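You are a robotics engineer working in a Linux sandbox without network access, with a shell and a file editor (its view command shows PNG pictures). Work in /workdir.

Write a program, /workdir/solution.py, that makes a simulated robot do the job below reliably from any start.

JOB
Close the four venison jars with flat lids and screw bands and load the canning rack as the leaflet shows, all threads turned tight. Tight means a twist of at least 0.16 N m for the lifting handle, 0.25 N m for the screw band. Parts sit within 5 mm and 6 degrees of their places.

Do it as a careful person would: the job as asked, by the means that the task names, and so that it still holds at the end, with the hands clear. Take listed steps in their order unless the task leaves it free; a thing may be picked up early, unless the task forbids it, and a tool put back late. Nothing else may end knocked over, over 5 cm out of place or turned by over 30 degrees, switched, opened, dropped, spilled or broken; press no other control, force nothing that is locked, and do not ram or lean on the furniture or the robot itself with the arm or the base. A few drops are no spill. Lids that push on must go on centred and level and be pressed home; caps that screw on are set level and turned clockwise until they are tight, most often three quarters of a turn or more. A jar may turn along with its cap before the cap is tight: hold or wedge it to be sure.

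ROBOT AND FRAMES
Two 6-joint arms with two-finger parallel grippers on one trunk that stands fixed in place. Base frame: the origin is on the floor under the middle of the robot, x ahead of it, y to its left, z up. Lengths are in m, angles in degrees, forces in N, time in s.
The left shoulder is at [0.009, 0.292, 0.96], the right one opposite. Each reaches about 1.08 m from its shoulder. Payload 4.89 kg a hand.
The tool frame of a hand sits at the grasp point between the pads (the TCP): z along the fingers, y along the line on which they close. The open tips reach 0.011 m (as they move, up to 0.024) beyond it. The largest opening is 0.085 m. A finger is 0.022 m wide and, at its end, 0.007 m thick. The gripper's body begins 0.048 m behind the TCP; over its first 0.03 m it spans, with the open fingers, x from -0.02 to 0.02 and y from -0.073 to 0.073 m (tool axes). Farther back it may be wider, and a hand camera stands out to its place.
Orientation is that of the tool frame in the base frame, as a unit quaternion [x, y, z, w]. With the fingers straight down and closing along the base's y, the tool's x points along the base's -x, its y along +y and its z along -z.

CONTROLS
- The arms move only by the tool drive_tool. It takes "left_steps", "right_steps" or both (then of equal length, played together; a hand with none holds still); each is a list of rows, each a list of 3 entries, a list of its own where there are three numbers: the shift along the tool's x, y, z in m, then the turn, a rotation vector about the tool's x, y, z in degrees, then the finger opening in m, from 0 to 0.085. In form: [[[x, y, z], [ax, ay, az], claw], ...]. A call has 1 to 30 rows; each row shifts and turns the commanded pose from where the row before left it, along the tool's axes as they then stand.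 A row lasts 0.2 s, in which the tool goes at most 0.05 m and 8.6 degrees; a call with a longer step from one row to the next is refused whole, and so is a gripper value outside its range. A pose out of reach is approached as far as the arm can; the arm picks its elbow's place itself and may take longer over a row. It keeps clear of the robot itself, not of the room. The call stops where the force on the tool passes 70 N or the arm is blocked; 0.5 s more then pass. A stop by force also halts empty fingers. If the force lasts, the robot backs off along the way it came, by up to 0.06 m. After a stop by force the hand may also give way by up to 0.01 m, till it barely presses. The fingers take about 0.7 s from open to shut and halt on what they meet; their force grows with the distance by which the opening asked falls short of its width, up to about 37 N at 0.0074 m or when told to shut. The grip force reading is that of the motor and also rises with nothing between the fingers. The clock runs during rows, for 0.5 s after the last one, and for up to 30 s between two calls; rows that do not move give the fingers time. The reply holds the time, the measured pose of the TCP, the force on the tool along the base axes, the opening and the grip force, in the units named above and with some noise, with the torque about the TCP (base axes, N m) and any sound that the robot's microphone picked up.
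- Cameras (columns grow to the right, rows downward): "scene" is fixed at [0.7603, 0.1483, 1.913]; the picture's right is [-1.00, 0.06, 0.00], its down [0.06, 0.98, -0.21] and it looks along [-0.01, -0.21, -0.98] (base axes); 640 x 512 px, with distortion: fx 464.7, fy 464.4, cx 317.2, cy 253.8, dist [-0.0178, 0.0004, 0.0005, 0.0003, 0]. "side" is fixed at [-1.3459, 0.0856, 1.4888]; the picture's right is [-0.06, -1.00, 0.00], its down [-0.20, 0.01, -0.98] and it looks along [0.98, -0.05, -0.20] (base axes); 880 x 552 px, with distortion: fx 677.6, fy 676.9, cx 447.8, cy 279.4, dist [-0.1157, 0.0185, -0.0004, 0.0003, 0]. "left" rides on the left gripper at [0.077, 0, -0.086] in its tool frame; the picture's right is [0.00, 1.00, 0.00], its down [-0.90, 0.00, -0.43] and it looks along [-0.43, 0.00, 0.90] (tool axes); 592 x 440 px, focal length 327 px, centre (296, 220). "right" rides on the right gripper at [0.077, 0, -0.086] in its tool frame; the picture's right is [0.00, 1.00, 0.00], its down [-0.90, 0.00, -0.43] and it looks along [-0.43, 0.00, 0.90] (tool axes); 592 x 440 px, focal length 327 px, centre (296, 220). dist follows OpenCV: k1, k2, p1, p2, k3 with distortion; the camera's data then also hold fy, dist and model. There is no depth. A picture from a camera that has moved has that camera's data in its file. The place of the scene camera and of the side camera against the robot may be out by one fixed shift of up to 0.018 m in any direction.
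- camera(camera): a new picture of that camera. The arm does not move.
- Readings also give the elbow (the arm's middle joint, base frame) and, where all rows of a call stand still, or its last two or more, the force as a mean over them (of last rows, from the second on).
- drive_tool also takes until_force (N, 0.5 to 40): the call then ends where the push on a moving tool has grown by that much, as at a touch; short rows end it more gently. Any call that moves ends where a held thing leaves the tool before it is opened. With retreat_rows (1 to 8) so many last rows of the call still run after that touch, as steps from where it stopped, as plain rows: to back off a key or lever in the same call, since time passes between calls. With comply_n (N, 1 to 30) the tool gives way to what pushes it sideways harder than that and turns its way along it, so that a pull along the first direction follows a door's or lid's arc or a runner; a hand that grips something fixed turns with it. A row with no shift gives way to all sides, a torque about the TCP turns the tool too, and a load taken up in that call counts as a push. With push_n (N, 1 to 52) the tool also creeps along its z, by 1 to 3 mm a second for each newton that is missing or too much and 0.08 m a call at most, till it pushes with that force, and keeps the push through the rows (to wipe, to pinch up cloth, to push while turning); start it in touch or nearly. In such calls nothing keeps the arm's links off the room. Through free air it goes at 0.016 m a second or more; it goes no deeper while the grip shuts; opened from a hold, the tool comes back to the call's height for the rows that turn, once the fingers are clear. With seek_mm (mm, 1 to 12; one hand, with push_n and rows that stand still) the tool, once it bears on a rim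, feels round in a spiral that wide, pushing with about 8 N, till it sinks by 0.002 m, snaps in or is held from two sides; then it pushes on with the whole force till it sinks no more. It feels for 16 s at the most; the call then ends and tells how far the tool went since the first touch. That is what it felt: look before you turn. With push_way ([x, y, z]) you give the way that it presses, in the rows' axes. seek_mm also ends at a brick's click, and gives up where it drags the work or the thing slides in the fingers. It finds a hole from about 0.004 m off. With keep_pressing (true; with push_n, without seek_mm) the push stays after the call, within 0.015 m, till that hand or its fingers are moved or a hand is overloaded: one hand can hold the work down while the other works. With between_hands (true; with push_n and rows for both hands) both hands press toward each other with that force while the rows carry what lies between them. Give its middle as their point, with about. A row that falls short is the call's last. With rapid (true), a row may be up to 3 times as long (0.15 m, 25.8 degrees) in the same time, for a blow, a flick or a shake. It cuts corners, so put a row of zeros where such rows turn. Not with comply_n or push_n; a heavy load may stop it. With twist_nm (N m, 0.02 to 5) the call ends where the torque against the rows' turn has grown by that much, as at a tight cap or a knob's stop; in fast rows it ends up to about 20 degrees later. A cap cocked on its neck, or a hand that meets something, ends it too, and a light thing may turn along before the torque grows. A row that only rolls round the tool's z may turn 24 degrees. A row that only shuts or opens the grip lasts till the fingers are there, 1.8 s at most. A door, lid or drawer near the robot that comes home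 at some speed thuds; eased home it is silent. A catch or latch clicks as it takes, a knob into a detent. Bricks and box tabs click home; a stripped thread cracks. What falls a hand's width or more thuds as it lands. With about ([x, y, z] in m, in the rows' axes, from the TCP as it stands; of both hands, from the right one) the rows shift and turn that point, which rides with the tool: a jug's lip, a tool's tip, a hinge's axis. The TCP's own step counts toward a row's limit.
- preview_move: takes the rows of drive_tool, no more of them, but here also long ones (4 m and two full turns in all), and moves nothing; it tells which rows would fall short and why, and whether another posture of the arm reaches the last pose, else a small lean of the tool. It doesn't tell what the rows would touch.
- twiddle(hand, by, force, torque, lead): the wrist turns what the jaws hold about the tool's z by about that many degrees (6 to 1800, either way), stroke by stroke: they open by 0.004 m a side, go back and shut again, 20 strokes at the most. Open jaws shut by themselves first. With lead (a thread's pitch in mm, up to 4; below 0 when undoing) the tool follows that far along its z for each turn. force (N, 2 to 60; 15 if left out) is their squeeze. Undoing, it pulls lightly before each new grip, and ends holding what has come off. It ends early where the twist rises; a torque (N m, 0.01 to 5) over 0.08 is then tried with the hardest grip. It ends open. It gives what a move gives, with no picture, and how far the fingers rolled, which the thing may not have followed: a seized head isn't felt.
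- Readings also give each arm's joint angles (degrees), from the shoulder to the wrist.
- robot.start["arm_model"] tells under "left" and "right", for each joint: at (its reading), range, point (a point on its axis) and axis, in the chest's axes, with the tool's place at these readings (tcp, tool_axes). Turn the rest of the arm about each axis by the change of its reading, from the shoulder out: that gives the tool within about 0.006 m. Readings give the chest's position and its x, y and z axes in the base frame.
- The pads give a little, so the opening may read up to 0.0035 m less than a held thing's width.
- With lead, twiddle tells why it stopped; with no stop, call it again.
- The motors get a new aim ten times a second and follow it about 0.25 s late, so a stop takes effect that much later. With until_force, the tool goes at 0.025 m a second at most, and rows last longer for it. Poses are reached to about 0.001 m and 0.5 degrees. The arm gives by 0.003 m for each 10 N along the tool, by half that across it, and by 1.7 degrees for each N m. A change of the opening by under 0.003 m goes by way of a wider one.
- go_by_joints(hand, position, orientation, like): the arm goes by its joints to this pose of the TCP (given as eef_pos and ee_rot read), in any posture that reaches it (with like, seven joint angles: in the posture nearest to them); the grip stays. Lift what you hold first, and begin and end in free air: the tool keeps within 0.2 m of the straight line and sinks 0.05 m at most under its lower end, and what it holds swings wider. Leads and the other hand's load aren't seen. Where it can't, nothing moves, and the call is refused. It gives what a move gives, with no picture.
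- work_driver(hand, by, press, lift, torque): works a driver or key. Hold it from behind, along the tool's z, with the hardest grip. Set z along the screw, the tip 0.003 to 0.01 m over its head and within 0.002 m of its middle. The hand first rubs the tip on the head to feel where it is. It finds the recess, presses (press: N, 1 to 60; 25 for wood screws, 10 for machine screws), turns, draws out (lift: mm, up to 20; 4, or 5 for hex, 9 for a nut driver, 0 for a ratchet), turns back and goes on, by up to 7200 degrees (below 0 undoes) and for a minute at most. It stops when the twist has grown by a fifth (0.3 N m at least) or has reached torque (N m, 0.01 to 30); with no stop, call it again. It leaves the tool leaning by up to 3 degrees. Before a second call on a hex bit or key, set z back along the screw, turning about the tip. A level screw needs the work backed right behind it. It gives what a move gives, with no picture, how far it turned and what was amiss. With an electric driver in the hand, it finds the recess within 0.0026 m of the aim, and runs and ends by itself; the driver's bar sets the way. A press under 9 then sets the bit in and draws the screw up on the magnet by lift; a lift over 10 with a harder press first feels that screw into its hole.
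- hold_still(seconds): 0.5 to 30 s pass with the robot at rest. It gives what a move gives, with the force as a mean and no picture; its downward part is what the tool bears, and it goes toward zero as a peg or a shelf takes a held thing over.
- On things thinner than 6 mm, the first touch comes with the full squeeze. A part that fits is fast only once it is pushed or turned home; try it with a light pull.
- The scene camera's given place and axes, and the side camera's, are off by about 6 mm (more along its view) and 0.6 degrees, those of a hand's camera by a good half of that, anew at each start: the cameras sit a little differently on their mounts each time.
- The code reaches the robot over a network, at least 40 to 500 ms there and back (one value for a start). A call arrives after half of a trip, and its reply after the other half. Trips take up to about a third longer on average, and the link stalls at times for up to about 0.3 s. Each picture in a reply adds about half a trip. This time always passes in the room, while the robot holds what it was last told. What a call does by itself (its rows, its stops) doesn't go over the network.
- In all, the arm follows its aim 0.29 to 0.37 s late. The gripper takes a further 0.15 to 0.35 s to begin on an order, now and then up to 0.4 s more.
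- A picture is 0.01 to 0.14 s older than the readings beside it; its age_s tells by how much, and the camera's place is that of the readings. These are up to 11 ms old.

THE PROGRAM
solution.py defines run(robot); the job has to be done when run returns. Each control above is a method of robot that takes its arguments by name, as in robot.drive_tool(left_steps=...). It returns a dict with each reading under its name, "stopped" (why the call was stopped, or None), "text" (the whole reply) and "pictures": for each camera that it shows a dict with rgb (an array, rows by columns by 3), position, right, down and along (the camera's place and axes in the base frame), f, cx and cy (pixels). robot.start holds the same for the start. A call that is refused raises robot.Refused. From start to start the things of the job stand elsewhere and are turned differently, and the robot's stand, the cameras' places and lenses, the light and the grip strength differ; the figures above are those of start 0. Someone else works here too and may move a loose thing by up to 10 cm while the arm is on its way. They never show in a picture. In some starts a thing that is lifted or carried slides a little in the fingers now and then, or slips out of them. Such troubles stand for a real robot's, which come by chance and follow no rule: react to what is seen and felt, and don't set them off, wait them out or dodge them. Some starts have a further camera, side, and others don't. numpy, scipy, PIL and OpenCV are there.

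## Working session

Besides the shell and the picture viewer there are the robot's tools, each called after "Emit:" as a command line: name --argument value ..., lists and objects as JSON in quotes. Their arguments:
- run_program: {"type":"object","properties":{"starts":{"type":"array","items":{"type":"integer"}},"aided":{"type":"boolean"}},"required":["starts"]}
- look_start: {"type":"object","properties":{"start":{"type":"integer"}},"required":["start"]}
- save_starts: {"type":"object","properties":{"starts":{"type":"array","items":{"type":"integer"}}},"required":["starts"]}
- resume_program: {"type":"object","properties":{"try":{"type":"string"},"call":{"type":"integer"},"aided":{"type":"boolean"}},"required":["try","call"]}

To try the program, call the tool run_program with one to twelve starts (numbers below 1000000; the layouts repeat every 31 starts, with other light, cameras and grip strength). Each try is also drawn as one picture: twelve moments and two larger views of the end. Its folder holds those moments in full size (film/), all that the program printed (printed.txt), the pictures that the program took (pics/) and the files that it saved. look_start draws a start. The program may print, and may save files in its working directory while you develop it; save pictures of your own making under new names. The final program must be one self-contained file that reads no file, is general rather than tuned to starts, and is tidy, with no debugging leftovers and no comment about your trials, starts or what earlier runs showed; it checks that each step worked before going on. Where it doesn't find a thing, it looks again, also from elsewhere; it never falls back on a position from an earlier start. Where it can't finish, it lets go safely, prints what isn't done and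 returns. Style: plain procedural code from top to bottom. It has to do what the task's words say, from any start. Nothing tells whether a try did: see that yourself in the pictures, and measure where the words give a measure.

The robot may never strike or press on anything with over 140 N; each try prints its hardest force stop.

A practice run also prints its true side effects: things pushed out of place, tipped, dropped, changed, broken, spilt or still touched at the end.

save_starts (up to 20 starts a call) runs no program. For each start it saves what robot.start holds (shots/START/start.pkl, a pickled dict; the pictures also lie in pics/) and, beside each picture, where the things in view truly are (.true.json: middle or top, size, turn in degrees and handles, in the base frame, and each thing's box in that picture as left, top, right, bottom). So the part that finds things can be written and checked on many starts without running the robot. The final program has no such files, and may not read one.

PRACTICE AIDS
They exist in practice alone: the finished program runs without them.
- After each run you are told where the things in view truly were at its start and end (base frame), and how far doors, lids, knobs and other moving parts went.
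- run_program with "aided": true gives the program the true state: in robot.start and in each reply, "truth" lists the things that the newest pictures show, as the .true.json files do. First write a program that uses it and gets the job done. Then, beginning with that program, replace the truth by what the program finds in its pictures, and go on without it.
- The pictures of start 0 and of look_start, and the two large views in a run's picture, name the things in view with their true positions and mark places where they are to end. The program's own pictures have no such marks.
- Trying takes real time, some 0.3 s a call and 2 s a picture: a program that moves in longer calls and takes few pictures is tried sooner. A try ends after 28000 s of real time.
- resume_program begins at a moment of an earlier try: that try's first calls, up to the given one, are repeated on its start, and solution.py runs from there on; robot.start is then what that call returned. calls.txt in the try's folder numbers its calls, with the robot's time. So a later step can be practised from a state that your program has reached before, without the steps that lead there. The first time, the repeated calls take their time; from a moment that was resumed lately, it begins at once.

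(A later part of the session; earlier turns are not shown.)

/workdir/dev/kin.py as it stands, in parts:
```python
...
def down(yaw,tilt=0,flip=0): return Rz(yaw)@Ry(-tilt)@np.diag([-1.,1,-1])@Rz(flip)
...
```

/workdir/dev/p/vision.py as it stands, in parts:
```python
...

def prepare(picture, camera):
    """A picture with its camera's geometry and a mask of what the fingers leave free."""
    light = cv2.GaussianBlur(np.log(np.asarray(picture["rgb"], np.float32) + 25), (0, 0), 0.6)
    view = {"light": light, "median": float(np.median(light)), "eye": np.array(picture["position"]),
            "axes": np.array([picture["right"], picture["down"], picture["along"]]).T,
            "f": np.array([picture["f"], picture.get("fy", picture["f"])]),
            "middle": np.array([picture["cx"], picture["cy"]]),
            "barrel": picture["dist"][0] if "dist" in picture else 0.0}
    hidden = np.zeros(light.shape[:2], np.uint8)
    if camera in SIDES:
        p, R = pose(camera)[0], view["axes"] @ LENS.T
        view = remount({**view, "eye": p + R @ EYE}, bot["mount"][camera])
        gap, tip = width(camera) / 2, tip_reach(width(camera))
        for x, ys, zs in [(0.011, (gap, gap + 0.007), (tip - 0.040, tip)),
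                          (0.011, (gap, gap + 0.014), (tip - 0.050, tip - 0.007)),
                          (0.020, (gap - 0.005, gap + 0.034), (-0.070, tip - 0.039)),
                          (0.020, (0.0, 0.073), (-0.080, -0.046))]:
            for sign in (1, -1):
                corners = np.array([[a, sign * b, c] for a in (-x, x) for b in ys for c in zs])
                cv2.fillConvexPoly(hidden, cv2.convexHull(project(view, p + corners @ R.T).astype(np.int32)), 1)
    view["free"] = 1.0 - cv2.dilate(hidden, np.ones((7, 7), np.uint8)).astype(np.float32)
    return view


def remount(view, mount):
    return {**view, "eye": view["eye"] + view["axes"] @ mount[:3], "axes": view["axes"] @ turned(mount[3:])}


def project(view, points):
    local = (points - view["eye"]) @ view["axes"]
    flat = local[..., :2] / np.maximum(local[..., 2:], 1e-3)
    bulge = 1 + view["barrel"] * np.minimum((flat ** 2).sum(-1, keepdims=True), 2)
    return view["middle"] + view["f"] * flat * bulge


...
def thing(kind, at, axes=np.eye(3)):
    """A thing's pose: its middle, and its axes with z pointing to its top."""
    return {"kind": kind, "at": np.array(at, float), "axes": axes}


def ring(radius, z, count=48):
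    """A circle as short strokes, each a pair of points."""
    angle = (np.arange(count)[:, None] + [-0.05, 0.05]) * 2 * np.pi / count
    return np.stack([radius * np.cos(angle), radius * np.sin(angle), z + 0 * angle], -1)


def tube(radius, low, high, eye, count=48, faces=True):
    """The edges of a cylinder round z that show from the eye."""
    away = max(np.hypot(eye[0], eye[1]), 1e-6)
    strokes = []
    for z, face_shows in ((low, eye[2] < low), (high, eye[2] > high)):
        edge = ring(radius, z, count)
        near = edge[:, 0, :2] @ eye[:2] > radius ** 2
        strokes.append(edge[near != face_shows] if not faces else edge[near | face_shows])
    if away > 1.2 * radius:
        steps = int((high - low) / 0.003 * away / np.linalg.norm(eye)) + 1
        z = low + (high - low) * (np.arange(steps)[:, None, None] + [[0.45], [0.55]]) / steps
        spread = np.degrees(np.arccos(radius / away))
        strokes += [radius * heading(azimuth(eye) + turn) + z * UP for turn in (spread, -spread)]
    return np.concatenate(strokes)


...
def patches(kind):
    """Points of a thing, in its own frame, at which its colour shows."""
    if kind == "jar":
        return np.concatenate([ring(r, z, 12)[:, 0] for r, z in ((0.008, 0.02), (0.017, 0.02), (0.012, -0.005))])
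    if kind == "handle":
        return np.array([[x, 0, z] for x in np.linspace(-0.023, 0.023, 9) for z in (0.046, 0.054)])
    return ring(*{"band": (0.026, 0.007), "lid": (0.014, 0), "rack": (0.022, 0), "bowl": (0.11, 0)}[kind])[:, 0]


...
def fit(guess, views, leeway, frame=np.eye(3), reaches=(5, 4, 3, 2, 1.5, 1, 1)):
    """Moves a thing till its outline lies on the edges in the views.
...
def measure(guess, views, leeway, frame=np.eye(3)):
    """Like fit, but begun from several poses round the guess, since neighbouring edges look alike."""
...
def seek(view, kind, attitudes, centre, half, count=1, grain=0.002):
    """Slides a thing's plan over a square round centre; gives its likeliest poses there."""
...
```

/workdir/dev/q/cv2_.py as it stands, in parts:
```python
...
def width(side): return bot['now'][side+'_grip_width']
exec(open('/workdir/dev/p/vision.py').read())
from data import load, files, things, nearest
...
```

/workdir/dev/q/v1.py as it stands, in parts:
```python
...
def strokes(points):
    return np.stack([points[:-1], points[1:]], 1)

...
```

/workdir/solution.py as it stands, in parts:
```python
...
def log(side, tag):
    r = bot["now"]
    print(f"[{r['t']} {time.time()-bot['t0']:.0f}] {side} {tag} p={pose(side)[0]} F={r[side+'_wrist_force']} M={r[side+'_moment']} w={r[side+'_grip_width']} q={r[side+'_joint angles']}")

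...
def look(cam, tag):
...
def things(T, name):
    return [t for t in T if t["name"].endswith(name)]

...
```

```bash
mkdir -p /workdir/dev/f; cd /workdir/dev/f; cat > 1_head.py <<'EOF'
"""Loads the canning rack: four jars, a flat lid and a screw band on each, then the lifting handle.

Things are found by fitting their outlines to the edges in the cameras' pictures. The left hand
moves the jars and the handle, the right hand the lids and the bands. Lengths are in m, angles in
degrees; a height counts from the counter.
"""
import cv2
import numpy as np
from scipy.spatial.transform import Rotation

SIDES = ("left", "right")
UP = np.array([0.0, 0.0, 1.0])
OPEN, SHUT = 0.085, 0.0

# A hand's camera in the tool frame: its place, and its right, down and along as columns.
EYE = np.array([0.077, 0.0, -0.086])
LENS = np.array([[0, 1, 0], [-0.9026, 0, -0.4305], [-0.4305, 0, 0.9026]]).T
LENS_TILT = 25.5

# Each thing as a solid round its own z: places along z from its origin, and the radius at each.
SOLID = {"jar": ((-0.046, 0.046), (0.030, 0.030)),
         "lid": ((-0.0025, 0.0025), (0.027, 0.027)),
         "band": ((-0.008, 0.008), (0.031, 0.031)),
         "handle": ((-0.060, 0.039, 0.040, 0.060), (0.009, 0.009, 0.028, 0.028)),
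         "rack": ((-0.030, 0.0, 0.001, 0.019), (0.104, 0.104, 0.010, 0.010)),
         "bowl": ((-0.125, -0.100, -0.070, 0.0), (0.060, 0.095, 0.112, 0.130))}
LOOSE = ("jar", "lid", "band", "handle", "bowl")
WORKTOP = 0.914
PLATE = 0.030

# The height of a thing's middle once it is set in its place.
SEAT = {"jar": 0.052, "lid": 0.0975, "band": 0.0995, "handle": 0.099}

bot = {}


class Trouble(Exception):
    """A step did not work out."""


# ---------------------------------------------------------------- geometry

def unit(v):
    return np.asarray(v, float) / max(np.linalg.norm(v), 1e-9)


def heading(angle):
    return np.array([np.cos(np.radians(angle)), np.sin(np.radians(angle)), 0.0])


def azimuth(v):
    return np.degrees(np.arctan2(v[1], v[0]))


def wrap(angle, period=360.0):
    return (angle + period / 2) % period - period / 2


def turned(vector):
    return Rotation.from_rotvec(vector, degrees=True).as_matrix()


def swing(a, b):
    """The shortest turn from direction a to direction b, as a rotation vector."""
    return unit(np.cross(a, b)) * np.degrees(np.arccos(np.clip(a @ b, -1, 1)))


def apart(a, b):
    return np.linalg.norm((a - b)[:2])


def above(p, height):
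    return np.array([p[0], p[1], bot["counter"] + height])


def attitude(yaw, lean=0.0, toward=0.0):
    """A hand with its camera on the side opposite to yaw and its fingers leaning from straight down."""
    return turned(lean * heading(toward - 90)) @ turned(yaw * UP) @ np.diag([-1.0, 1.0, -1.0])


def lying(yaw):
    """The axes of a thing that lies with its foot toward yaw."""
    return np.array([heading(yaw - 90), UP, -heading(yaw)]).T


def tip_reach(claw):
    return np.interp(claw, [0.018, 0.044, 0.054, 0.062, 0.072, 0.085], [0.0241, 0.0218, 0.0202, 0.0183, 0.0156, 0.0108])


def hand_boxes(claw):
    """The corners of boxes round the fingers and their links, then the body and camera, in the tool frame."""
    gap, tip = claw / 2, tip_reach(claw)
    boxes = [((-0.011, 0.011), (gap, gap + 0.007), (tip - 0.040, tip)),
             ((-0.011, 0.011), (gap, gap + 0.014), (tip - 0.050, tip - 0.007)),
             ((-0.020, 0.020), (gap - 0.005, gap + 0.034), (-0.070, tip - 0.041)),
             ((-0.020, 0.020), (0.0, 0.073), (-0.100, -0.048)),
             ((-0.036, 0.036), (0.0, 0.036), (-0.240, -0.100)),
             ((-0.055, 0.099), (0.0, 0.017), (-0.116, -0.084))]
    return np.array([[[x, sign * y, z] for x in xs for y in ys for z in zs] for xs, ys, zs in boxes for sign in (1, -1)])


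# ---------------------------------------------------------------- moving

def pose(side):
    now = bot["now"]
    return np.array(now[side + "_eef_pos"]), Rotation.from_quat(now[side + "_ee_rot"]).as_matrix()


def width(side):
    return bot["now"][side + "_grip_width"]


def twist(side):
    return bot["now"][side + "_moment"][2]


def arm_heading(side, p):
    """The yaw at which a hand that points down at p has its last joint in the middle of its range."""
    v = p - bot["shoulder"][side]
    offset = np.degrees(np.arcsin(min(0.133 / np.hypot(v[0], v[1]), 1)))
    return azimuth(v) + (offset if side == "left" else -offset)


def lean_and_yaw(side, p, R):
    """An orientation as a lean (two numbers) and a yaw that lies within the last joint's range."""
    lean, middle = swing(-UP, R[:, 2]), arm_heading(side, p - 0.24 * R[:, 2])
    return np.r_[lean[:2], middle + wrap(azimuth(-(turned(-lean) @ R)[:, 0]) - middle)]


def reachable(side, p, R):
    wrist = p - 0.24 * R[:, 2]
    yaw = lean_and_yaw(side, p, R)[2] - arm_heading(side, wrist)
    return wrist[0] > 0.24 and 0.3 < apart(wrist, bot["shoulder"][side]) < 0.88 and abs(yaw) < 166


def row(side, shift=(0, 0, 0), turn=(0, 0, 0)):
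    return [[float(v) for v in shift], [float(v) for v in turn], float(bot["claw"][side])]


def drive(side, rows, **options):
    """Plays rows; gives the reason if they were stopped."""
    for first in range(0, len(rows), 30):
        bot["now"] = bot["robot"].drive_tool(**{side + "_steps": rows[first:first + 30]}, **options)
        if bot["held"][side] and width(side) < 0.006:
            kind, bot["held"][side] = bot["held"][side]["kind"], None
            bot["last seen"] = pose(side)[0]
            raise Trouble(f"the {kind} slipped out of the fingers")
        if bot["now"]["stopped"]:
            break
    return bot["now"]["stopped"]


def move(side, p, R=None, step=0.03, **options):
    """A straight move through free air."""
    for _ in range(3):
        here, axes = pose(side)
        start, end = lean_and_yaw(side, here, axes), lean_and_yaw(side, p, axes if R is None else R)
        turn = np.linalg.norm((end - start)[:2]) + abs(end[2] - start[2])
        count = int(max(np.linalg.norm(p - here) / step, turn / 8.4)) + 1
        rows = []
        for between in np.linspace(start, end, count + 1)[1:]:
            then = turned([between[0], between[1], 0]) @ attitude(between[2])
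            rows.append(row(side, (p - here) @ axes / count, Rotation.from_matrix(axes.T @ then).as_rotvec(degrees=True)))
            axes = then
        stopped = drive(side, rows + [row(side)], **options)
        if not stopped:
            return
        if "left the tool" not in stopped:
            break
    raise Trouble(f"the {side} arm met something on its way")


def settle(side, p, R):
    """Moves to a pose and corrects what is left."""
    for _ in range(4):
        move(side, p, R)
        if np.linalg.norm(pose(side)[0] - p) < 0.0005:
            break
    if np.linalg.norm(pose(side)[0] - p) > 0.003:
        raise Trouble(f"the {side} arm falls short of its aim")


def safe_height(side):
    """The z at which a hand and its load pass over all that stands on the counter."""
    load = bot["held"][side]
    hangs = np.linalg.norm(load["at"]) + SOLID[load["kind"]][0][-1] + 0.005 if load else 0.0
    return bot["counter"] + 0.12 + max(hangs, 0.045)


def rise(side):
    here = pose(side)[0]
    if here[2] < safe_height(side) - 0.005:
        move(side, np.r_[here[:2], safe_height(side)])


def travel(side, p, R):
    """Goes up, across and down."""
    rise(side)
    move(side, np.r_[p[:2], max(p[2], safe_height(side))], R)
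    if p[2] < safe_height(side) - 0.002:
        move(side, p, R, step=0.005, until_force=12)


def park(side):
    p = above((0.36, 0.42 if side == "left" else -0.34), 0.3)
    if np.linalg.norm(pose(side)[0] - p) > 0.02:
        travel(side, p, attitude(arm_heading(side, p)))


def grip(side, claw):
    bot["claw"][side] = claw
    drive(side, [row(side)])


def touch(side, shift, force=3.0, step=0.002):
    """Moves till the hand feels something; tells whether it did."""
    count = int(np.linalg.norm(shift) / step) + 1
    return bool(drive(side, [row(side, shift @ pose(side)[1] / count)] * count, until_force=force))


def roll(side, angle, step, **options):
    """Turns a hand about its fingers' direction; positive is clockwise, seen from behind."""
    count = int(np.ceil(abs(angle) / step))
    return drive(side, [row(side, turn=(0, 0, angle / count))] * count, **options)

EOF
python - <<'EOF'
s=open('/workdir/dev/p/vision.py').read()
a=s.index('def prepare'); b=s.index('def remount')
s=s[:a]+'''def look(camera):
    """A new picture with its camera's geometry and a mask of what the fingers leave free."""
    picture = bot["robot"].camera(camera=camera)["pictures"][camera]
    light = cv2.GaussianBlur(np.log(np.asarray(picture["rgb"], np.float32) + 25), (0, 0), 0.6)
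    view = {"light": light, "median": float(np.median(light)), "free": np.ones(light.shape[:2], np.float32),
            "eye": np.array(picture["position"]),
            "axes": np.array([picture["right"], picture["down"], picture["along"]]).T,
            "f": np.array([picture["f"], picture.get("fy", picture["f"])]),
            "middle": np.array([picture["cx"], picture["cy"]]),
            "barrel": picture["dist"][0] if "dist" in picture else 0.0}
    if camera not in SIDES:
        return view
    p, R = pose(camera)[0], view["axes"] @ LENS.T
    view = remount({**view, "eye": p + R @ EYE}, bot["mount"][camera])
    return masked(view, p + hand_boxes(width(camera))[:8] @ R.T)


def peer(side, target, distance, R=None):
    """Looks at a point with a hand's camera, from straight above unless the hand's attitude is given."""
    if R is None:
        toward = arm_heading(side, target) + (-30 if apart(target, bot["shoulder"][side]) > 0.65 else 180)
        R = attitude(toward + 180, LENS_TILT, toward)
    travel(side, target - R @ (distance * LENS[:, 2] + EYE + [0.025, 0, 0]), R)
    return look(side)


def masked(view, bodies):
    """The view without what these convex bodies (sets of points) hide."""
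    hidden = np.zeros(view["free"].shape, np.uint8)
    for body in bodies:
        body = body[(body - view["eye"]) @ view["axes"][:, 2] > 0.01]
        if len(body):
            cv2.fillConvexPoly(hidden, cv2.convexHull(project(view, body).astype(np.int32)), 1)
    return {**view, "free": view["free"] * (1 - cv2.dilate(hidden, np.ones((7, 7), np.uint8)))}


'''+s[b:]
s=s.replace('''    return ring(*{"band": (0.026, 0.007), "lid": (0.014, 0), "rack": (0.022, 0), "bowl": (0.11, 0)}[kind])[:, 0]
''','''    return ring(*{"band": (0.026, 0.007), "lid": (0.0245, 0), "rack": (0.022, 0), "bowl": (0.11, 0)}[kind])[:, 0]


def body(part):
    """Points on a thing's surface, in the base frame."""
    return part["at"] + np.concatenate([ring(r, z, 16)[:, 0] for z, r in zip(*SOLID[part["kind"]])]) @ part["axes"].T


def room(points, parts):
    """How near the points come to any of these things."""
    gaps = [1.0]
    for part in parts:
        (x, y, z), (levels, radii) = ((points - part["at"]) @ part["axes"]).T, SOLID[part["kind"]]
        gaps.append(np.max([np.hypot(x, y) - np.interp(z, levels, radii), z - levels[-1], levels[0] - z], 0).min())
    return min(gaps)
''')
s=s.replace("        strokes.append(edge[near != face_shows] if not faces else edge[near | face_shows])","        strokes.append(edge[(near | face_shows) if faces else (near != face_shows)])")
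s=s.replace('''    """The edges of a cylinder round z that show from the eye."""''','''    """The edges of a cylinder round z that show from the eye; without faces, only its contour."""''')
open('2_vision.py','w').write(s)
EOF
cat > 3_find.py <<'EOF'


def sure(part):
    return part["edges"] > 0.4 and part["colour"] > 0.45


def clearest(parts):
    return max(parts, key=lambda part: part["edges"])


def upright(part):
    return part["axes"][2, 2] > 0.7


def reversed_thing(part):
    """The same thing end for end, with its coloured part left where it is."""
    pivot = {"jar": -0.009, "handle": 0.05}.get(part["kind"], 0.0)
    return thing(part["kind"], part["at"] + 2 * pivot * part["axes"][:, 2], part["axes"] * [1, -1, -1])


def scan(views, kind, spot):
    """All things of a kind round a spot whose outline fits both views."""
    rests = [] if kind == "handle" else [(-SOLID[kind][0][0], [np.eye(3)])]
    if kind in ("jar", "handle"):
        rests.append((SOLID[kind][1][0], [lying(yaw) for yaw in range(0, 360, 5 if kind == "handle" else 12)]))
    else:
        rests.append((0.1, [np.eye(3)]))
    leeway, found = [0.004, 0.004, 0.004, 3, 3, 3], []
    for height, attitudes in rests:
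        for guess in seek(views[0], kind, attitudes, above(spot, height), 0.26, 7):
            ray = guess["at"] - views[0]["eye"]
            starts = [thing(kind, guess["at"] + lift * ray / ray[2], guess["axes"]) for lift in (0, 0.016, PLATE)]
            if kind == "jar" and not upright(guess):
                starts += [reversed_thing(start) for start in starts]
            part = clearest(fit(start, views, leeway) for start in starts)
            if part["edges"] > 0.3 and part["colour"] > 0.4:
                part = measure(part, views, leeway)
                if kind == "jar" and not upright(part):
                    part = clearest([part, measure(reversed_thing(part), views, leeway)])
                found.append(part)
    return sorted(filter(sure, found), key=lambda part: part["edges"])


def levelled(part):
    """A thing that stands or lies nearly level, made exactly so and given a fixed roll."""
    axis = part["axes"][:, 2]
    if upright(part):
        tilt = swing(UP, axis)
        return {**part, "axes": turned(tilt) if np.linalg.norm(tilt) > 5 else np.eye(3)}
    flat = lying(azimuth(-axis))
    return {**part, "axes": turned(swing(flat[:, 2], axis)) @ flat if abs(axis[2]) > 0.08 else flat}


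def same(a, b):
    return a["kind"] == b["kind"] and np.linalg.norm(a["at"] - b["at"]) < 0.035


def forget(part):
    bot["loose"] = [other for other in bot["loose"] if not same(other, part)]


def note(part):
    forget(part)
    if not any(same(part, other) for other in placed()):
        bot["loose"].append(levelled(part))


def survey(side, spot):
    """Looks down on a spot from two places and notes the loose things round it."""
    shoulder = bot["shoulder"][side]
    out = azimuth(spot - shoulder)
    spot = above(shoulder + min(apart(spot, shoulder), 0.86) * heading(out), 0)
    views = [peer(side, spot + shift * heading(out + 90), 0.35) for shift in (0.04, -0.04)]
    bot["loose"] = [part for part in bot["loose"] if apart(part["at"], spot) > 0.1 or part["kind"] == "bowl"]
    for kind in LOOSE:
        for part in scan(views, kind, spot):
            note(part)


def spots_round_rack(distance):
    return [bot["rack"]["at"] + distance * heading(angle) for angle in range(30, 390, 60)]


def find(side, kind):
    """The loose thing of this kind that is nearest to where one was last; looks round for one if need be."""
    last = bot["last seen"]
    spots = [bot["rack"]["at"]] + spots_round_rack(0.25) + spots_round_rack(0.38)[1:]
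    for spot in [None] + sorted(spots, key=lambda spot: apart(spot, last)):
        if spot is not None:
            survey(side, spot)
        parts = [part for part in bot["loose"] if part["kind"] == kind]
        if parts:
            return min(parts, key=lambda part: apart(part["at"], last))
    bot["patience"] -= 5
    raise Trouble(f"no loose {kind} is to be seen")


def spot_again(view, part, half=0.02):
    """Measures a thing anew that should be at about this pose; None if it is not there."""
    yaws = {"rack": range(-44, 45, 4), "handle": range(-8, 9, 4)}.get(part["kind"], [0])
    leeway = [0.004, 0.004, 0.001, 0, 0, 0 if upright(part) and part["kind"] in ("jar", "lid", "band") else 3]
    guesses = seek(view, part["kind"], [turned(yaw * UP) @ part["axes"] for yaw in yaws], part["at"], half)
    seen = clearest(measure(guess, [view], leeway) for guess in [part] + guesses)
    return seen if sure(seen) else None


# ---------------------------------------------------------------- the rack

def seat(kind, hole):
    """A thing as it sits in its place over one of the rack's holes."""
    rack = bot["rack"]
    return thing(kind, above(rack["at"] + rack["axes"] @ bot["jars"][hole], SEAT[kind]))


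def placed():
    return [seat(kind, hole) for hole in range(4) for kind in ("jar", "lid", "band")[:bot["stage"][hole]]]


def obstacles(but=None):
    return [part for part in bot["loose"] + placed() + [bot["rack"]] if not (but and same(part, but))]


def rack_yaw():
    return azimuth(bot["rack"]["axes"][:, 0])


def calibrate(side):
    """Looks at the rack from all round, which gives both its pose and how this hand's camera sits."""
    centre, views = bot["rack"]["at"], []
    ahead, way = arm_heading(side, centre), 1 if side == "right" else -1
    for yaw, lean, toward, distance in ((0, 20, 0, 0.31), (-60, 0, 0, 0.25), (-130, 0, 0, 0.33),
                                        (40, 0, 0, 0.36), (90, 0, 0, 0.25), (150, 20, -30, 0.27)):
        views.append(peer(side, centre, distance, attitude(ahead + way * yaw, lean, ahead + way * toward)))
    rack = spot_again(views[-1], bot["rack"], 0.11) or bot["rack"]
    rack = fit(rack, views, [0.01, 0.01, 0.01, 0, 0, 5] + [0.005] * 3 + [0.5] * 3, reaches=(6, 5, 4, 3, 2, 1.5, 1, 1))
    if rack["edges"] < 0.5:
        return False
    bot.update(rack=rack, counter=rack["at"][2] - PLATE)
    bot["mount"][side] = bot["mount"][side] + rack["mount"]
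    return True


def find_rack():
    """Takes hints from the scene camera, or else sweeps the space ahead, till a hand's camera confirms the rack."""
    attitudes, scene = [turned(yaw * UP) for yaw in range(-45, 45, 4)], look("scene")
    hints = seek(scene, "rack", attitudes, above((0.6, 0), PLATE), 0.35, 5, 0.003)
    hints.sort(key=lambda hint: -fit(hint, [scene], [0.01, 0.01, 0.01, 0, 0, 4], reaches=(2, 1.5, 1, 1))["edges"])
    sweep = [above((x, y), PLATE) for x in (0.65, 0.5) for y in (0.05, -0.15, 0.25)]
    for spot in [hint["at"] for hint in hints if hint["at"][0] < 0.8][:3] + sweep:
        view = peer("right", spot, 0.33)
        for guess in seek(view, "rack", attitudes, spot, 0.16, 3):
            bot["rack"] = measure(guess, [view], [0.004, 0.004, 0.01, 0, 0, 3])
            if sure(bot["rack"]) and (calibrate("right") or calibrate("right")):
                park("right")
                if calibrate("left") or calibrate("left"):
                    return
                park("left")
    raise Trouble("the rack is not to be seen")


def check_rack(side):
    """Measures the rack anew from above, past its jars and the hand's load."""
    for yaw in (0, 90, -90):
        yaw += rack_yaw() - 90 * round((rack_yaw() - arm_heading(side, bot["rack"]["at"]) - 20) / 90)
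        travel(side, above(bot["rack"]["at"] + 0.05 * heading(yaw), 0.22), attitude(yaw))
        view = masked(look(side), [body(part) for part in placed() + load(side)])
        rack = spot_again(view, bot["rack"], 0.11)
        if rack:
            bot["rack"] = rack
            return
    raise Trouble("the rack is not to be seen")
EOF
cat > 4_work.py <<'EOF'


# ---------------------------------------------------------------- picking up and setting down

def scoop(p, yaw=None):
    """The right hand's attitude for lids and bands: leaning so that its camera looks straight down on them."""
    distance = apart(p, bot["shoulder"]["right"])
    toward = arm_heading("right", p) - (18 if distance > 0.93 else 30) if yaw is None else yaw
    return attitude(toward + 180, np.clip(25 + 400 * (distance - 0.96), 25, 42), toward)


def grasps(side, part):
    """Ways to take a thing: (cost, TCP, attitude, opening, width when held), in the thing's own frame."""
    kind, axes = part["kind"], part["axes"]
    if kind in ("lid", "band"):
        size, low = (0.054, -0.002) if kind == "lid" else (0.062, -0.006)
        usual = azimuth(scoop(part["at"])[:, 2])
        for turn in range(-180, 180, 15):
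            R = scoop(part["at"], usual + turn)
            yield 4e-5 * abs(turn), low * UP - R @ [-0.011, 0, tip_reach(size)], R, size + 0.014, size
    elif upright(part):
        for turn in range(-120, 121, 10):
            yield 2e-5 * abs(turn), 0.022 * UP, attitude(arm_heading(side, part["at"]) + turn), OPEN, 0.060
    else:
        level = lying(0).T
        if kind == "jar":
            yield 0, np.array([0, 0.001, 0.016]), level @ attitude(180, 45, 0), 0.078, 0.060
        else:
            yield 0, np.array([0, 0.015, 0.057]), level @ attitude(180, 45, 0), 0.068, 0.056
        for along in (-0.008,) if kind == "jar" else (0.015, -0.005, -0.025):
            for yaw, lean, tilt in np.ndindex(2, 5, 3):
                R = level @ turned([15 * (tilt - 1), 0, 0]) @ attitude(180 * yaw, 20 * (lean - 2), 0)
                cost = 0.011 + 3e-5 * (20 * abs(lean - 2) + 15 * abs(tilt - 1)) + 0.05 * abs(along - 0.015)
                if kind == "jar":
                    yield cost, along * UP + 0.003 * -R[:, 2], R, 0.074, 0.060
                else:
                    yield cost, along * UP - 0.0195 * R[:, 2], R, 0.026, 0.012


def best_grasp(side, part):
    """The grasp with most room on the way in, and its merit."""
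    others, best = obstacles(but=part), (-1.0, None)
    for grasp in grasps(side, part):
        cost, p, R, claw, _ = grasp
        p, R = part["at"] + part["axes"] @ p, part["axes"] @ R
        if 0.015 - cost > best[0] and reachable(side, p, R):
            corners = hand_boxes(claw)
            points = p + ((corners[:, :, None] + corners[:, None]) / 2).reshape(-1, 3) @ R.T
            way = np.concatenate([points - back * R[:, 2] for back in (0, 0.02, 0.04, 0.06)])
            if points[:, 2].min() > bot["counter"] - 0.003:
                best = max(best, (min(room(way, others), 0.015) - cost, grasp), key=lambda pair: pair[0])
    return best


def load(side):
    """What a hand holds, in the base frame: a list of one thing or none."""
    held, (p, R) = bot["held"][side], pose(side)
    return [thing(held["kind"], p + R @ held["at"], R @ held["axes"])] if held else []


def check_load(side, view):
    """Measures how the held thing sits in the fingers, where it may have slid."""
    (part,), (p, R) = load(side), pose(side)
    leeway = [0.004, 0.001, 0.004, 1, 4, 1]
    starts = [thing(part["kind"], part["at"] + R @ [x, 0, z], part["axes"])
              for x in np.linspace(-0.015, 0.015, 7) for z in np.linspace(-0.01, 0.02, 7)]
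    part = clearest(measure(start, [view], leeway, R) for start in (part, clearest(fit(s, [view], leeway, R) for s in starts)))
    if not sure(part):
        raise Trouble(f"the {part['kind']} does not sit right in the fingers")
    bot["held"][side].update(at=(part["at"] - p) @ R, axes=R.T @ part["axes"])


def pick(side, part):
    """Takes a thing, looking at it once more from close by and again before the fingers shut."""
    kind, bot["last seen"] = part["kind"], part["at"]
    merit, grasp = best_grasp(side, part)
    forget(part)
    if merit < -0.025:
        raise Trouble(f"the hand cannot get at a {kind}")
    _, p, R, bot["claw"][side], size = grasp
    for back in (0.07, 0.0):
        axes = part["axes"] @ R
        goal = part["at"] + part["axes"] @ p
        if back:
            travel(side, goal - back * axes[:, 2], axes)
        else:
            move(side, goal - 0.045 * axes[:, 2], axes, step=0.005, until_force=8)
            settle(side, goal - 0.045 * axes[:, 2], axes)
            touch(side, 0.045 * axes[:, 2], 6, 0.004)
        part = spot_again(look(side), part)
        if part is None:
            raise Trouble(f"a {kind} is no longer where it was")
    off = (part["at"] + part["axes"] @ p - pose(side)[0]) @ axes
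    if np.abs(off).max() > 0.006:
        raise Trouble(f"the {kind} is not between the fingers")
    grip(side, SHUT)
    if abs(width(side) - size) > 0.004:
        raise Trouble(f"the fingers did not close on the {kind}")
    here, axes = pose(side)
    at = (part["at"] - here) @ axes * [1, 0, 1]
    bot["held"][side] = {"kind": kind, "at": at, "axes": axes.T @ part["axes"], "claw": grasp[3], "from": (here, axes)}
    move(side, here + 0.012 * UP)
    move(side, here + 0.012 * UP - 0.05 * axes[:, 2])
    rise(side)


def release(side):
    """Opens the fingers and draws them back; gives the thing that they held."""
    parts, claw = load(side), bot["held"][side]["claw"] if bot["held"][side] else max(width(side) + 0.012, 0.03)
    bot["held"][side] = None
    grip(side, min(claw, OPEN))
    p, R = pose(side)
    move(side, p - 0.05 * R[:, 2], R)
    return parts


def put_down(side, p, R):
    """Lowers the load till it rests, about where the hand has this pose, and lets go."""
    travel(side, p + 0.04 * UP, R)
    touch(side, -0.06 * UP, 4, 0.003)
    bot["last seen"] = release(side)[0]["at"]


def carrying_pose(side, at, R):
    """The hand's pose near attitude R at which its load stands upright with its middle at this point."""
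    held = bot["held"][side]
    R = turned(swing(R @ held["axes"][:, 2], UP)) @ R
    return at - R @ held["at"], R


def insert(side, at, R, depth, pitch):
    """Lowers the load by depth to its seat; where it bears on the rim instead, tries again beside."""
    travel(side, *carrying_pose(side, at + (depth + 0.022) * UP, R))
    for radius, count in ((0, 1), (1, 6), (2, 12)):
        for angle in np.arange(count) * 360 / count:
            check_load(side, look(side))
            p, R = carrying_pose(side, at + radius * pitch * heading(angle), R)
            settle(side, p + (depth + 0.005) * UP, R)
            touch(side, -(depth + 0.010) * UP, 3, min(depth / 3, 0.002))
            if pose(side)[0][2] - p[2] < max(depth / 2, 0.003):
                return
            move(side, np.r_[pose(side)[0][:2], p[2] + depth + 0.006])
    raise Trouble(f"the {load(side)[0]['kind']} does not go into its place")


def free_places():
    """Points of the counter: between the places where the jars stood, and between these and the rack."""
    return [(a + b) / 2 for a in bot["ground"] for b in bot["ground"] + [bot["rack"]["at"]]]


def take_lying(side, part):
    """Takes a lying thing so that the hand can turn it upright; tells whether it could.

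    Where the hand has no room for that, it only moves the thing to a free place.
    """
    direct = best_grasp(side, part)[1]
    pick(side, part)
    if direct[0] == 0:
        return True
    held, options = bot["held"][side], []
    for place in free_places():
        for yaw in range(0, 360, 30):
            there = thing(part["kind"], above(place, SOLID[part["kind"]][1][0]), lying(yaw))
            R = there["axes"] @ held["axes"].T
            p = there["at"] - R @ held["at"]
            space = min(room(body(there), obstacles()), room(p + hand_boxes(held["claw"]).reshape(-1, 3) @ R.T, obstacles()))
            if reachable(side, p, R) and space > 0.005:
                options.append((min(space, 0.04) + 3 * best_grasp(side, there)[0], p, R))
    if not options:
        raise Trouble(f"there is no free place for the {part['kind']}")
    put_down(side, *max(options, key=lambda option: option[0])[1:])
    survey(side, bot["last seen"])
    return False


def stand_up(side):
    """Turns the held jar upright and sets it on a free place."""
    options = []
    for place in free_places():
        for yaw in range(0, 360, 30):
            there = thing("jar", above(place, 0.046))
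            p, R = carrying_pose(side, there["at"], attitude(yaw, 45, yaw))
            hand = p + hand_boxes(0.078).reshape(-1, 3) @ R.T
            if reachable(side, p, R):
                space = room(np.concatenate([body(there), hand, hand - 0.05 * R[:, 2]]), obstacles())
                options.append((min(space, 0.04) - 0.02 * apart(place, pose(side)[0]), p, R))
    _, p, R = max(options, key=lambda option: option[0])
    travel(side, np.r_[p[:2], safe_height(side)], R)
    check_load(side, look(side))
    put_down(side, *carrying_pose(side, above(load(side)[0]["at"], 0.046), R))
    survey(side, bot["last seen"])


# ---------------------------------------------------------------- the steps

def load_jar(hole):
    side = "left"
    for _ in range(5):
        jar = find(side, "jar")
        if upright(jar):
            break
        if take_lying(side, jar):
            stand_up(side)
    else:
        raise Trouble("a jar does not stay upright")
    pick(side, jar)
    check_rack(side)
    R = pose(side)[1]
    insert(side, seat("jar", hole)["at"], R, 0.024, 0.0025)
    bot["last seen"] = release(side)[0]["at"]
    rise(side)
    if not spot_again(look(side), seat("jar", hole), 0.004):
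        raise Trouble("the jar does not stand in its hole")


def cover(kind, under, hole):
    """Sets a lid on a jar, or a band on a lid; gives the thing as it then sits, and the middle of what is under it."""
    side = "right"
    pick(side, find(side, kind))
    lean = swing(-UP, bot["held"][side]["from"][1][:, 2])
    toward = arm_heading(side, bot["rack"]["at"]) - 30
    R = attitude(toward + 180, np.linalg.norm(lean), toward)
    for again in (False, True):
        if again:
            check_rack(side)
        travel(side, *carrying_pose(side, above(seat(kind, hole)["at"] - 0.06 * heading(toward), 0.14), R))
        view = look(side)
        check_load(side, view)
        target = spot_again(masked(view, map(body, load(side))), seat(under, hole), 0.008)
        if target:
            break
    else:
        bot["stage"][hole] -= 1
        raise Trouble(f"there is no {under} to put the {kind} on")
    bot["jars"][hole] = (target["at"] - bot["rack"]["at"]) @ bot["rack"]["axes"] * [1, 1, 0]
    at = seat(kind, hole)["at"]
    move(side, *carrying_pose(side, above(at, 0.14), R))
    insert(side, at, R, 0.003 if kind == "lid" else 0.008, 0.0012)
    bot["last seen"] = release(side)[0]["at"]
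    part = spot_again(look(side), seat(kind, hole), 0.008)
    if not part or apart(part["at"], at) > (0.002 if kind == "lid" else 0.003):
        raise Trouble(f"the {kind} is not centred on its jar")


def lay_lid(hole):
    cover("lid", "jar", hole)


def screw_band(hole):
    """Sets a band on its jar and runs it down with the fingertips pressed on its top."""
    side = "right"
    cover("band", "lid", hole)
    bot["claw"][side] = 0.044
    seated = above(seat("band", hole)["at"], 0.102 + tip_reach(0.044))
    R = attitude(arm_heading(side, seated) + 160)
    for stroke in range(5):
        travel(side, seated + 0.02 * UP, R)
        settle(side, seated + 0.015 * UP, R)
        if not touch(side, -0.02 * UP, 4):
            raise Trouble("the fingers find no band to turn")
        roll(side, 200 if stroke else 300, 10, push_n=18, twist_nm=0.25)
        if stroke and pose(side)[0][2] < seated[2] + 0.0005:
            rise(side)
            return
    raise Trouble("the band does not run down")


def tighten_band(hole):
    """Presses the palm on a band, which also holds the jar on the rack, and turns it tight."""
    side = "right"
    bot["claw"][side] = OPEN
    band = thing("band", above(seat("band", hole)["at"], 0.094))
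    band = spot_again(peer(side, band["at"], 0.2), band, 0.008)
    if not band:
        raise Trouble("the band is not to be seen on its jar")
    ahead = arm_heading(side, band["at"])
    yaw = ahead + 90 + wrap(rack_yaw() - ahead, 90)
    for stroke in range(4):
        travel(side, above(band["at"], 0.125), attitude(yaw + 6))
        settle(side, above(band["at"], 0.12), attitude(yaw + 6))
        if not touch(side, -0.075 * UP, 6, 0.004) or pose(side)[0][2] > bot["counter"] + 0.058:
            raise Trouble("the palm does not get onto the band")
        drive(side, [row(side)] * 10, push_n=52, keep_pressing=True)
        roll(side, 12, 1, push_n=52, keep_pressing=True)
        tight = twist(side) > 0.3
        move(side, pose(side)[0] + 0.004 * UP)
        move(side, above(band["at"], 0.125), attitude(yaw))
        if tight and stroke:
            rise(side)
            return
    raise Trouble("the band does not come tight")


def set_handle():
    """Turns the handle upright and stands its socket on the rack's stud."""
    side = "left"
    check_rack(side)
    for _ in range(4):
        if take_lying(side, find(side, "handle")):
            break
    else:
        raise Trouble("the handle lies where the hand cannot turn it upright")
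    options = []
    for yaw in rack_yaw() + np.array([45, 135, -45, -135]):
        p, R = carrying_pose(side, above(bot["rack"]["at"], SEAT["handle"]), attitude(yaw, 45, yaw))
        space = room(p + hand_boxes(0.068).reshape(-1, 3) @ R.T, bot["loose"])
        options.append((reachable(side, p, R) + min(space, 0.05) - 1e-5 * abs(wrap(yaw - arm_heading(side, p))), R))
    R = max(options, key=lambda option: option[0])[1]
    travel(side, np.r_[pose(side)[0][:2], safe_height(side)], R)
    check_load(side, look(side))
    insert(side, above(bot["rack"]["at"], SEAT["handle"]), R, 0.010, 0.0014)
    (handle,) = release(side)
    bot["last seen"] = handle["at"]
    bot["handle"] = spot_again(look(side), handle, 0.004)
    if not bot["handle"]:
        raise Trouble("the handle does not stand on the stud")


def screw_handle():
    """Screws the handle down by half turns, then tightens it in small steps."""
    side = "left"
    bot["claw"][side] = 0.075
    top = above(bot["rack"]["at"], 0.164)
    ahead = arm_heading(side, top) + 75
    travel(side, np.r_[pose(side)[0][:2], top[2] + 0.045], pose(side)[1])
    move(side, top + 0.045 * UP, attitude(ahead))
    view = look(side)
    handle = clearest(fit(thing("handle", above(top, SEAT["handle"]), turned(yaw * UP)), [view], [0.002, 0.002, 0.003, 0, 0, 5])
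                      for yaw in range(0, 180, 6))
    if handle["colour"] < 0.7:
        bot["handle"] = None
        raise Trouble("the handle does not stand on the stud")
    R = attitude(ahead + wrap(azimuth(handle["axes"][:, 0]) - ahead, 180))
    move(side, top + 0.045 * UP, R)
    for stroke in range(12):
        move(side, top, R, step=0.005 if stroke == 0 else 0.03)
        settle(side, top, R)
        grip(side, SHUT)
        if abs(width(side) - 0.018) > 0.004:
            raise Trouble("the fingers did not close on the handle")
        if roll(side, 180, 7.5, push_n=8, twist_nm=0.13):
            break
        top = (top + pose(side)[0]) / 2 - 0.0003 * UP
        grip(side, 0.075)
        roll(side, -180, 22)
    for _ in range(15):
        roll(side, 3, 1, push_n=18)
        if twist(side) > 0.3:
            grip(side, 0.06)
            move(side, pose(side)[0] + 0.06 * UP)
            return
    raise Trouble("the handle does not come tight")


def recover(side):
    """Frees a hand after a trouble: puts its load back where it came from and draws away."""
    for _ in range(3):
        try:
            if bot["held"][side]:
                put_down(side, *bot["held"][side]["from"])
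            elif pose(side)[0][2] < safe_height(side) + 0.03:
                release(side)
            rise(side)
            grip(side, OPEN)
            return
        except Trouble as trouble:
            print(f"While freeing the {side} hand: {trouble}.")


def next_step():
    """The first step of the leaflet that is not done: its name, hand, function and hole."""
    stage = min(bot["stage"])
    if stage < 4:
        return (("loading a jar", "left", load_jar), ("laying a lid", "right", lay_lid),
                ("screwing a band on", "right", screw_band),
                ("tightening a band", "right", tighten_band))[stage] + (bot["stage"].index(stage),)
    return "fitting the handle", "left", None, None


def run(robot):
    start = robot.start
    bot.update(robot=robot, now=start, counter=WORKTOP, loose=[], stage=[0] * 4, handle=None, patience=20,
               claw={side: OPEN for side in SIDES}, held={side: None for side in SIDES},
               mount={side: np.zeros(6) for side in SIDES},
               shoulder={side: np.array(start["chest position"]) + start["arm_model"][side]["point"][0] for side in SIDES})
    try:
        park("left")
        park("right")
        find_rack()
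        for side in SIDES[::-1]:
            park(SIDES[side == "left"])
            for spot in spots_round_rack(0.25):
                if (spot[1] > bot["rack"]["at"][1]) == (side == "left"):
                    survey(side, spot)
    except (Trouble, robot.Refused) as trouble:
        print(f"Nothing is done: {trouble}.")
        return
    rack = bot["rack"]
    bot["last seen"] = rack["at"]
    bot["ground"] = [part["at"] for part in bot["loose"] if part["kind"] == "jar"]
    bot["jars"] = sorted((0.065 * heading(90 * k) for k in range(4)),
                         key=lambda hole: -apart(rack["at"] + rack["axes"] @ hole, bot["shoulder"]["left"]))
    done = False
    while not done and bot["patience"] > 0:
        name, side, step, hole = next_step()
        try:
            park(SIDES[side == "left"])
            if step:
                step(hole)
                bot["stage"][hole] += 1
            elif not bot["handle"]:
                set_handle()
            else:
                screw_handle()
                done = True
        except (Trouble, robot.Refused) as trouble:
            print(f"While {name}: {trouble}.")
            bot["patience"] -= 1
            recover(side)
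            try:
                survey(side, bot["last seen"])
            except Trouble:
                pass
    for side in SIDES:
        move(side, pose(side)[0] + 0.03 * UP)
        park(side)
    print("Done." if done else f"Not done: {name} and what follows it.")
EOF
cat > 9_dev.py <<'EOF'


# ---- development hooks
import pickle as _pk, time as _tm, functools as _ft, sys as _sys
np.set_printoptions(precision=4, suppress=True, linewidth=200)
_D = {"n": 0, "t0": _tm.time(), "truth": [], "f": open("log.txt", "w")}
def _log(*a):
    print(f"[{bot['now']['t']} {_tm.time()-_D['t0']:.0f}]", *a, file=_D["f"], flush=True)
def print(*a, _p=print, **k):
    if "file" not in k: _log("PRINT", *a); a = (f"[{bot['now']['t']}]",) + a
    _p(*a, **k)
def _err(p):
    c = [t for t in _D["truth"] if t["name"].endswith(p["kind"])]
    if not c: return ""
    t = min(c, key=lambda t: np.linalg.norm(t["centre"] - p["at"]))
    return f" err {((p['at']-t['centre'])*1000).round(1)} ttilt {t['tilt']}"
def _fmt(p):
    if not p: return "None"
    return f"{p['kind']} {p['at']} az {azimuth(-p['axes'][:,2]):.0f} tilt {np.degrees(np.arccos(np.clip(p['axes'][2,2],-1,1))):.1f} e {p.get('edges',0):.2f} c {p.get('colour',0):.2f}" + _err(p)
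class _R:
    def __init__(s, r): s.r = r; s.Refused = r.Refused; s.start = r.start
    def camera(s, camera):
        r = s.r.camera(camera=camera); _D["n"] += 1; _D["truth"] = r.get("truth") or []
        pic = dict(r["pictures"][camera]); rgb = pic.pop("rgb")
        tag = _sys._getframe(2).f_code.co_name
        if tag == "peer": tag = _sys._getframe(3).f_code.co_name
        name = f"v{_D['n']:03d}_{camera}_{tag.replace('_','')}"
        cv2.imwrite(name + ".png", rgb[:, :, ::-1])
        st = {k: v for k, v in bot.items() if k not in ("robot", "now")}
        _pk.dump({"pic": pic, "truth": r.get("truth"), "bot": st, "r": {k: v for k, v in bot["now"].items() if k not in ("pictures", "arm_model")}}, open(name + ".pkl", "wb"))
        _log("look", name); _D["calls"] = _D.get("calls", 0) + 1
        return r
    def drive_tool(s, **k):
        r = s.r.drive_tool(**k); h = "left" if "left_steps" in k else "right"; _D["calls"] = _D.get("calls", 0) + 1
        o = {a: b for a, b in k.items() if not a.endswith("steps")}
        if o and _sys._getframe(2).f_code.co_name != "move" or r["stopped"]:
            print(f"[{r['t']}]   #{_D['calls']} {_sys._getframe(2).f_code.co_name}<{_sys._getframe(3).f_code.co_name}", h, o, r[h + "_eef_pos"], "F", r[h + "_wrist_force"], "M", r[h + "_moment"], "w", r[h + "_grip_width"], (r["stopped"] or "")[11:70], file=_D["f"], flush=True)
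        return r
def _wrap(name, after):
    f = globals()[name]
    def g(*a, **k):
        r = f(*a, **k); after(r, *a, **k); return r
    globals()[name] = g
_wrap("spot_again", lambda r, v, p, *a: _log("  again", p["kind"], "->", _fmt(r), "" if not r else f"moved {((r['at']-p['at'])*1000).round(1)}"))
_wrap("check_load", lambda r, s, v: _log("  load", _fmt(load(s)[0]), "tool", (bot["held"][s]["at"] * 1000).round(1)))
_wrap("scan", lambda r, *a: [_log("  scan", _fmt(p)) for p in r])
_wrap("calibrate", lambda r, s: _log("calibrate", r, _fmt(bot["rack"]), bot["mount"][s]))
_wrap("grip", lambda r, s, c: _log("  grip", c, width(s), bot["now"][s + "_gripper_force"]) if c == 0 else 0)
_wrap("next_step", lambda r: _log(f"STEP #{_D['calls']}", r[0], r[3], bot["stage"], "loose", "".join(sorted(p["kind"][:2] for p in bot["loose"]))))
_run = run
def run(robot):
    _run(_R(robot))
EOF
cat > ../build.sh <<'EOF'
cd /workdir/dev/f; cat 1_head.py 2_vision.py 3_find.py 4_work.py > ../core.py
if [ "$1" = final ]; then cp ../core.py /workdir/solution.py; else cat ../core.py 9_dev.py $1 > /workdir/solution.py; fi
python -m py_compile /workdir/solution.py; wc -l ../core.py
EOF
bash ../build.sh; python -m pyflakes ../core.py 2>&1 | head
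```

```text
1076 ../core.py
python3.13: No module named pyflakes
```

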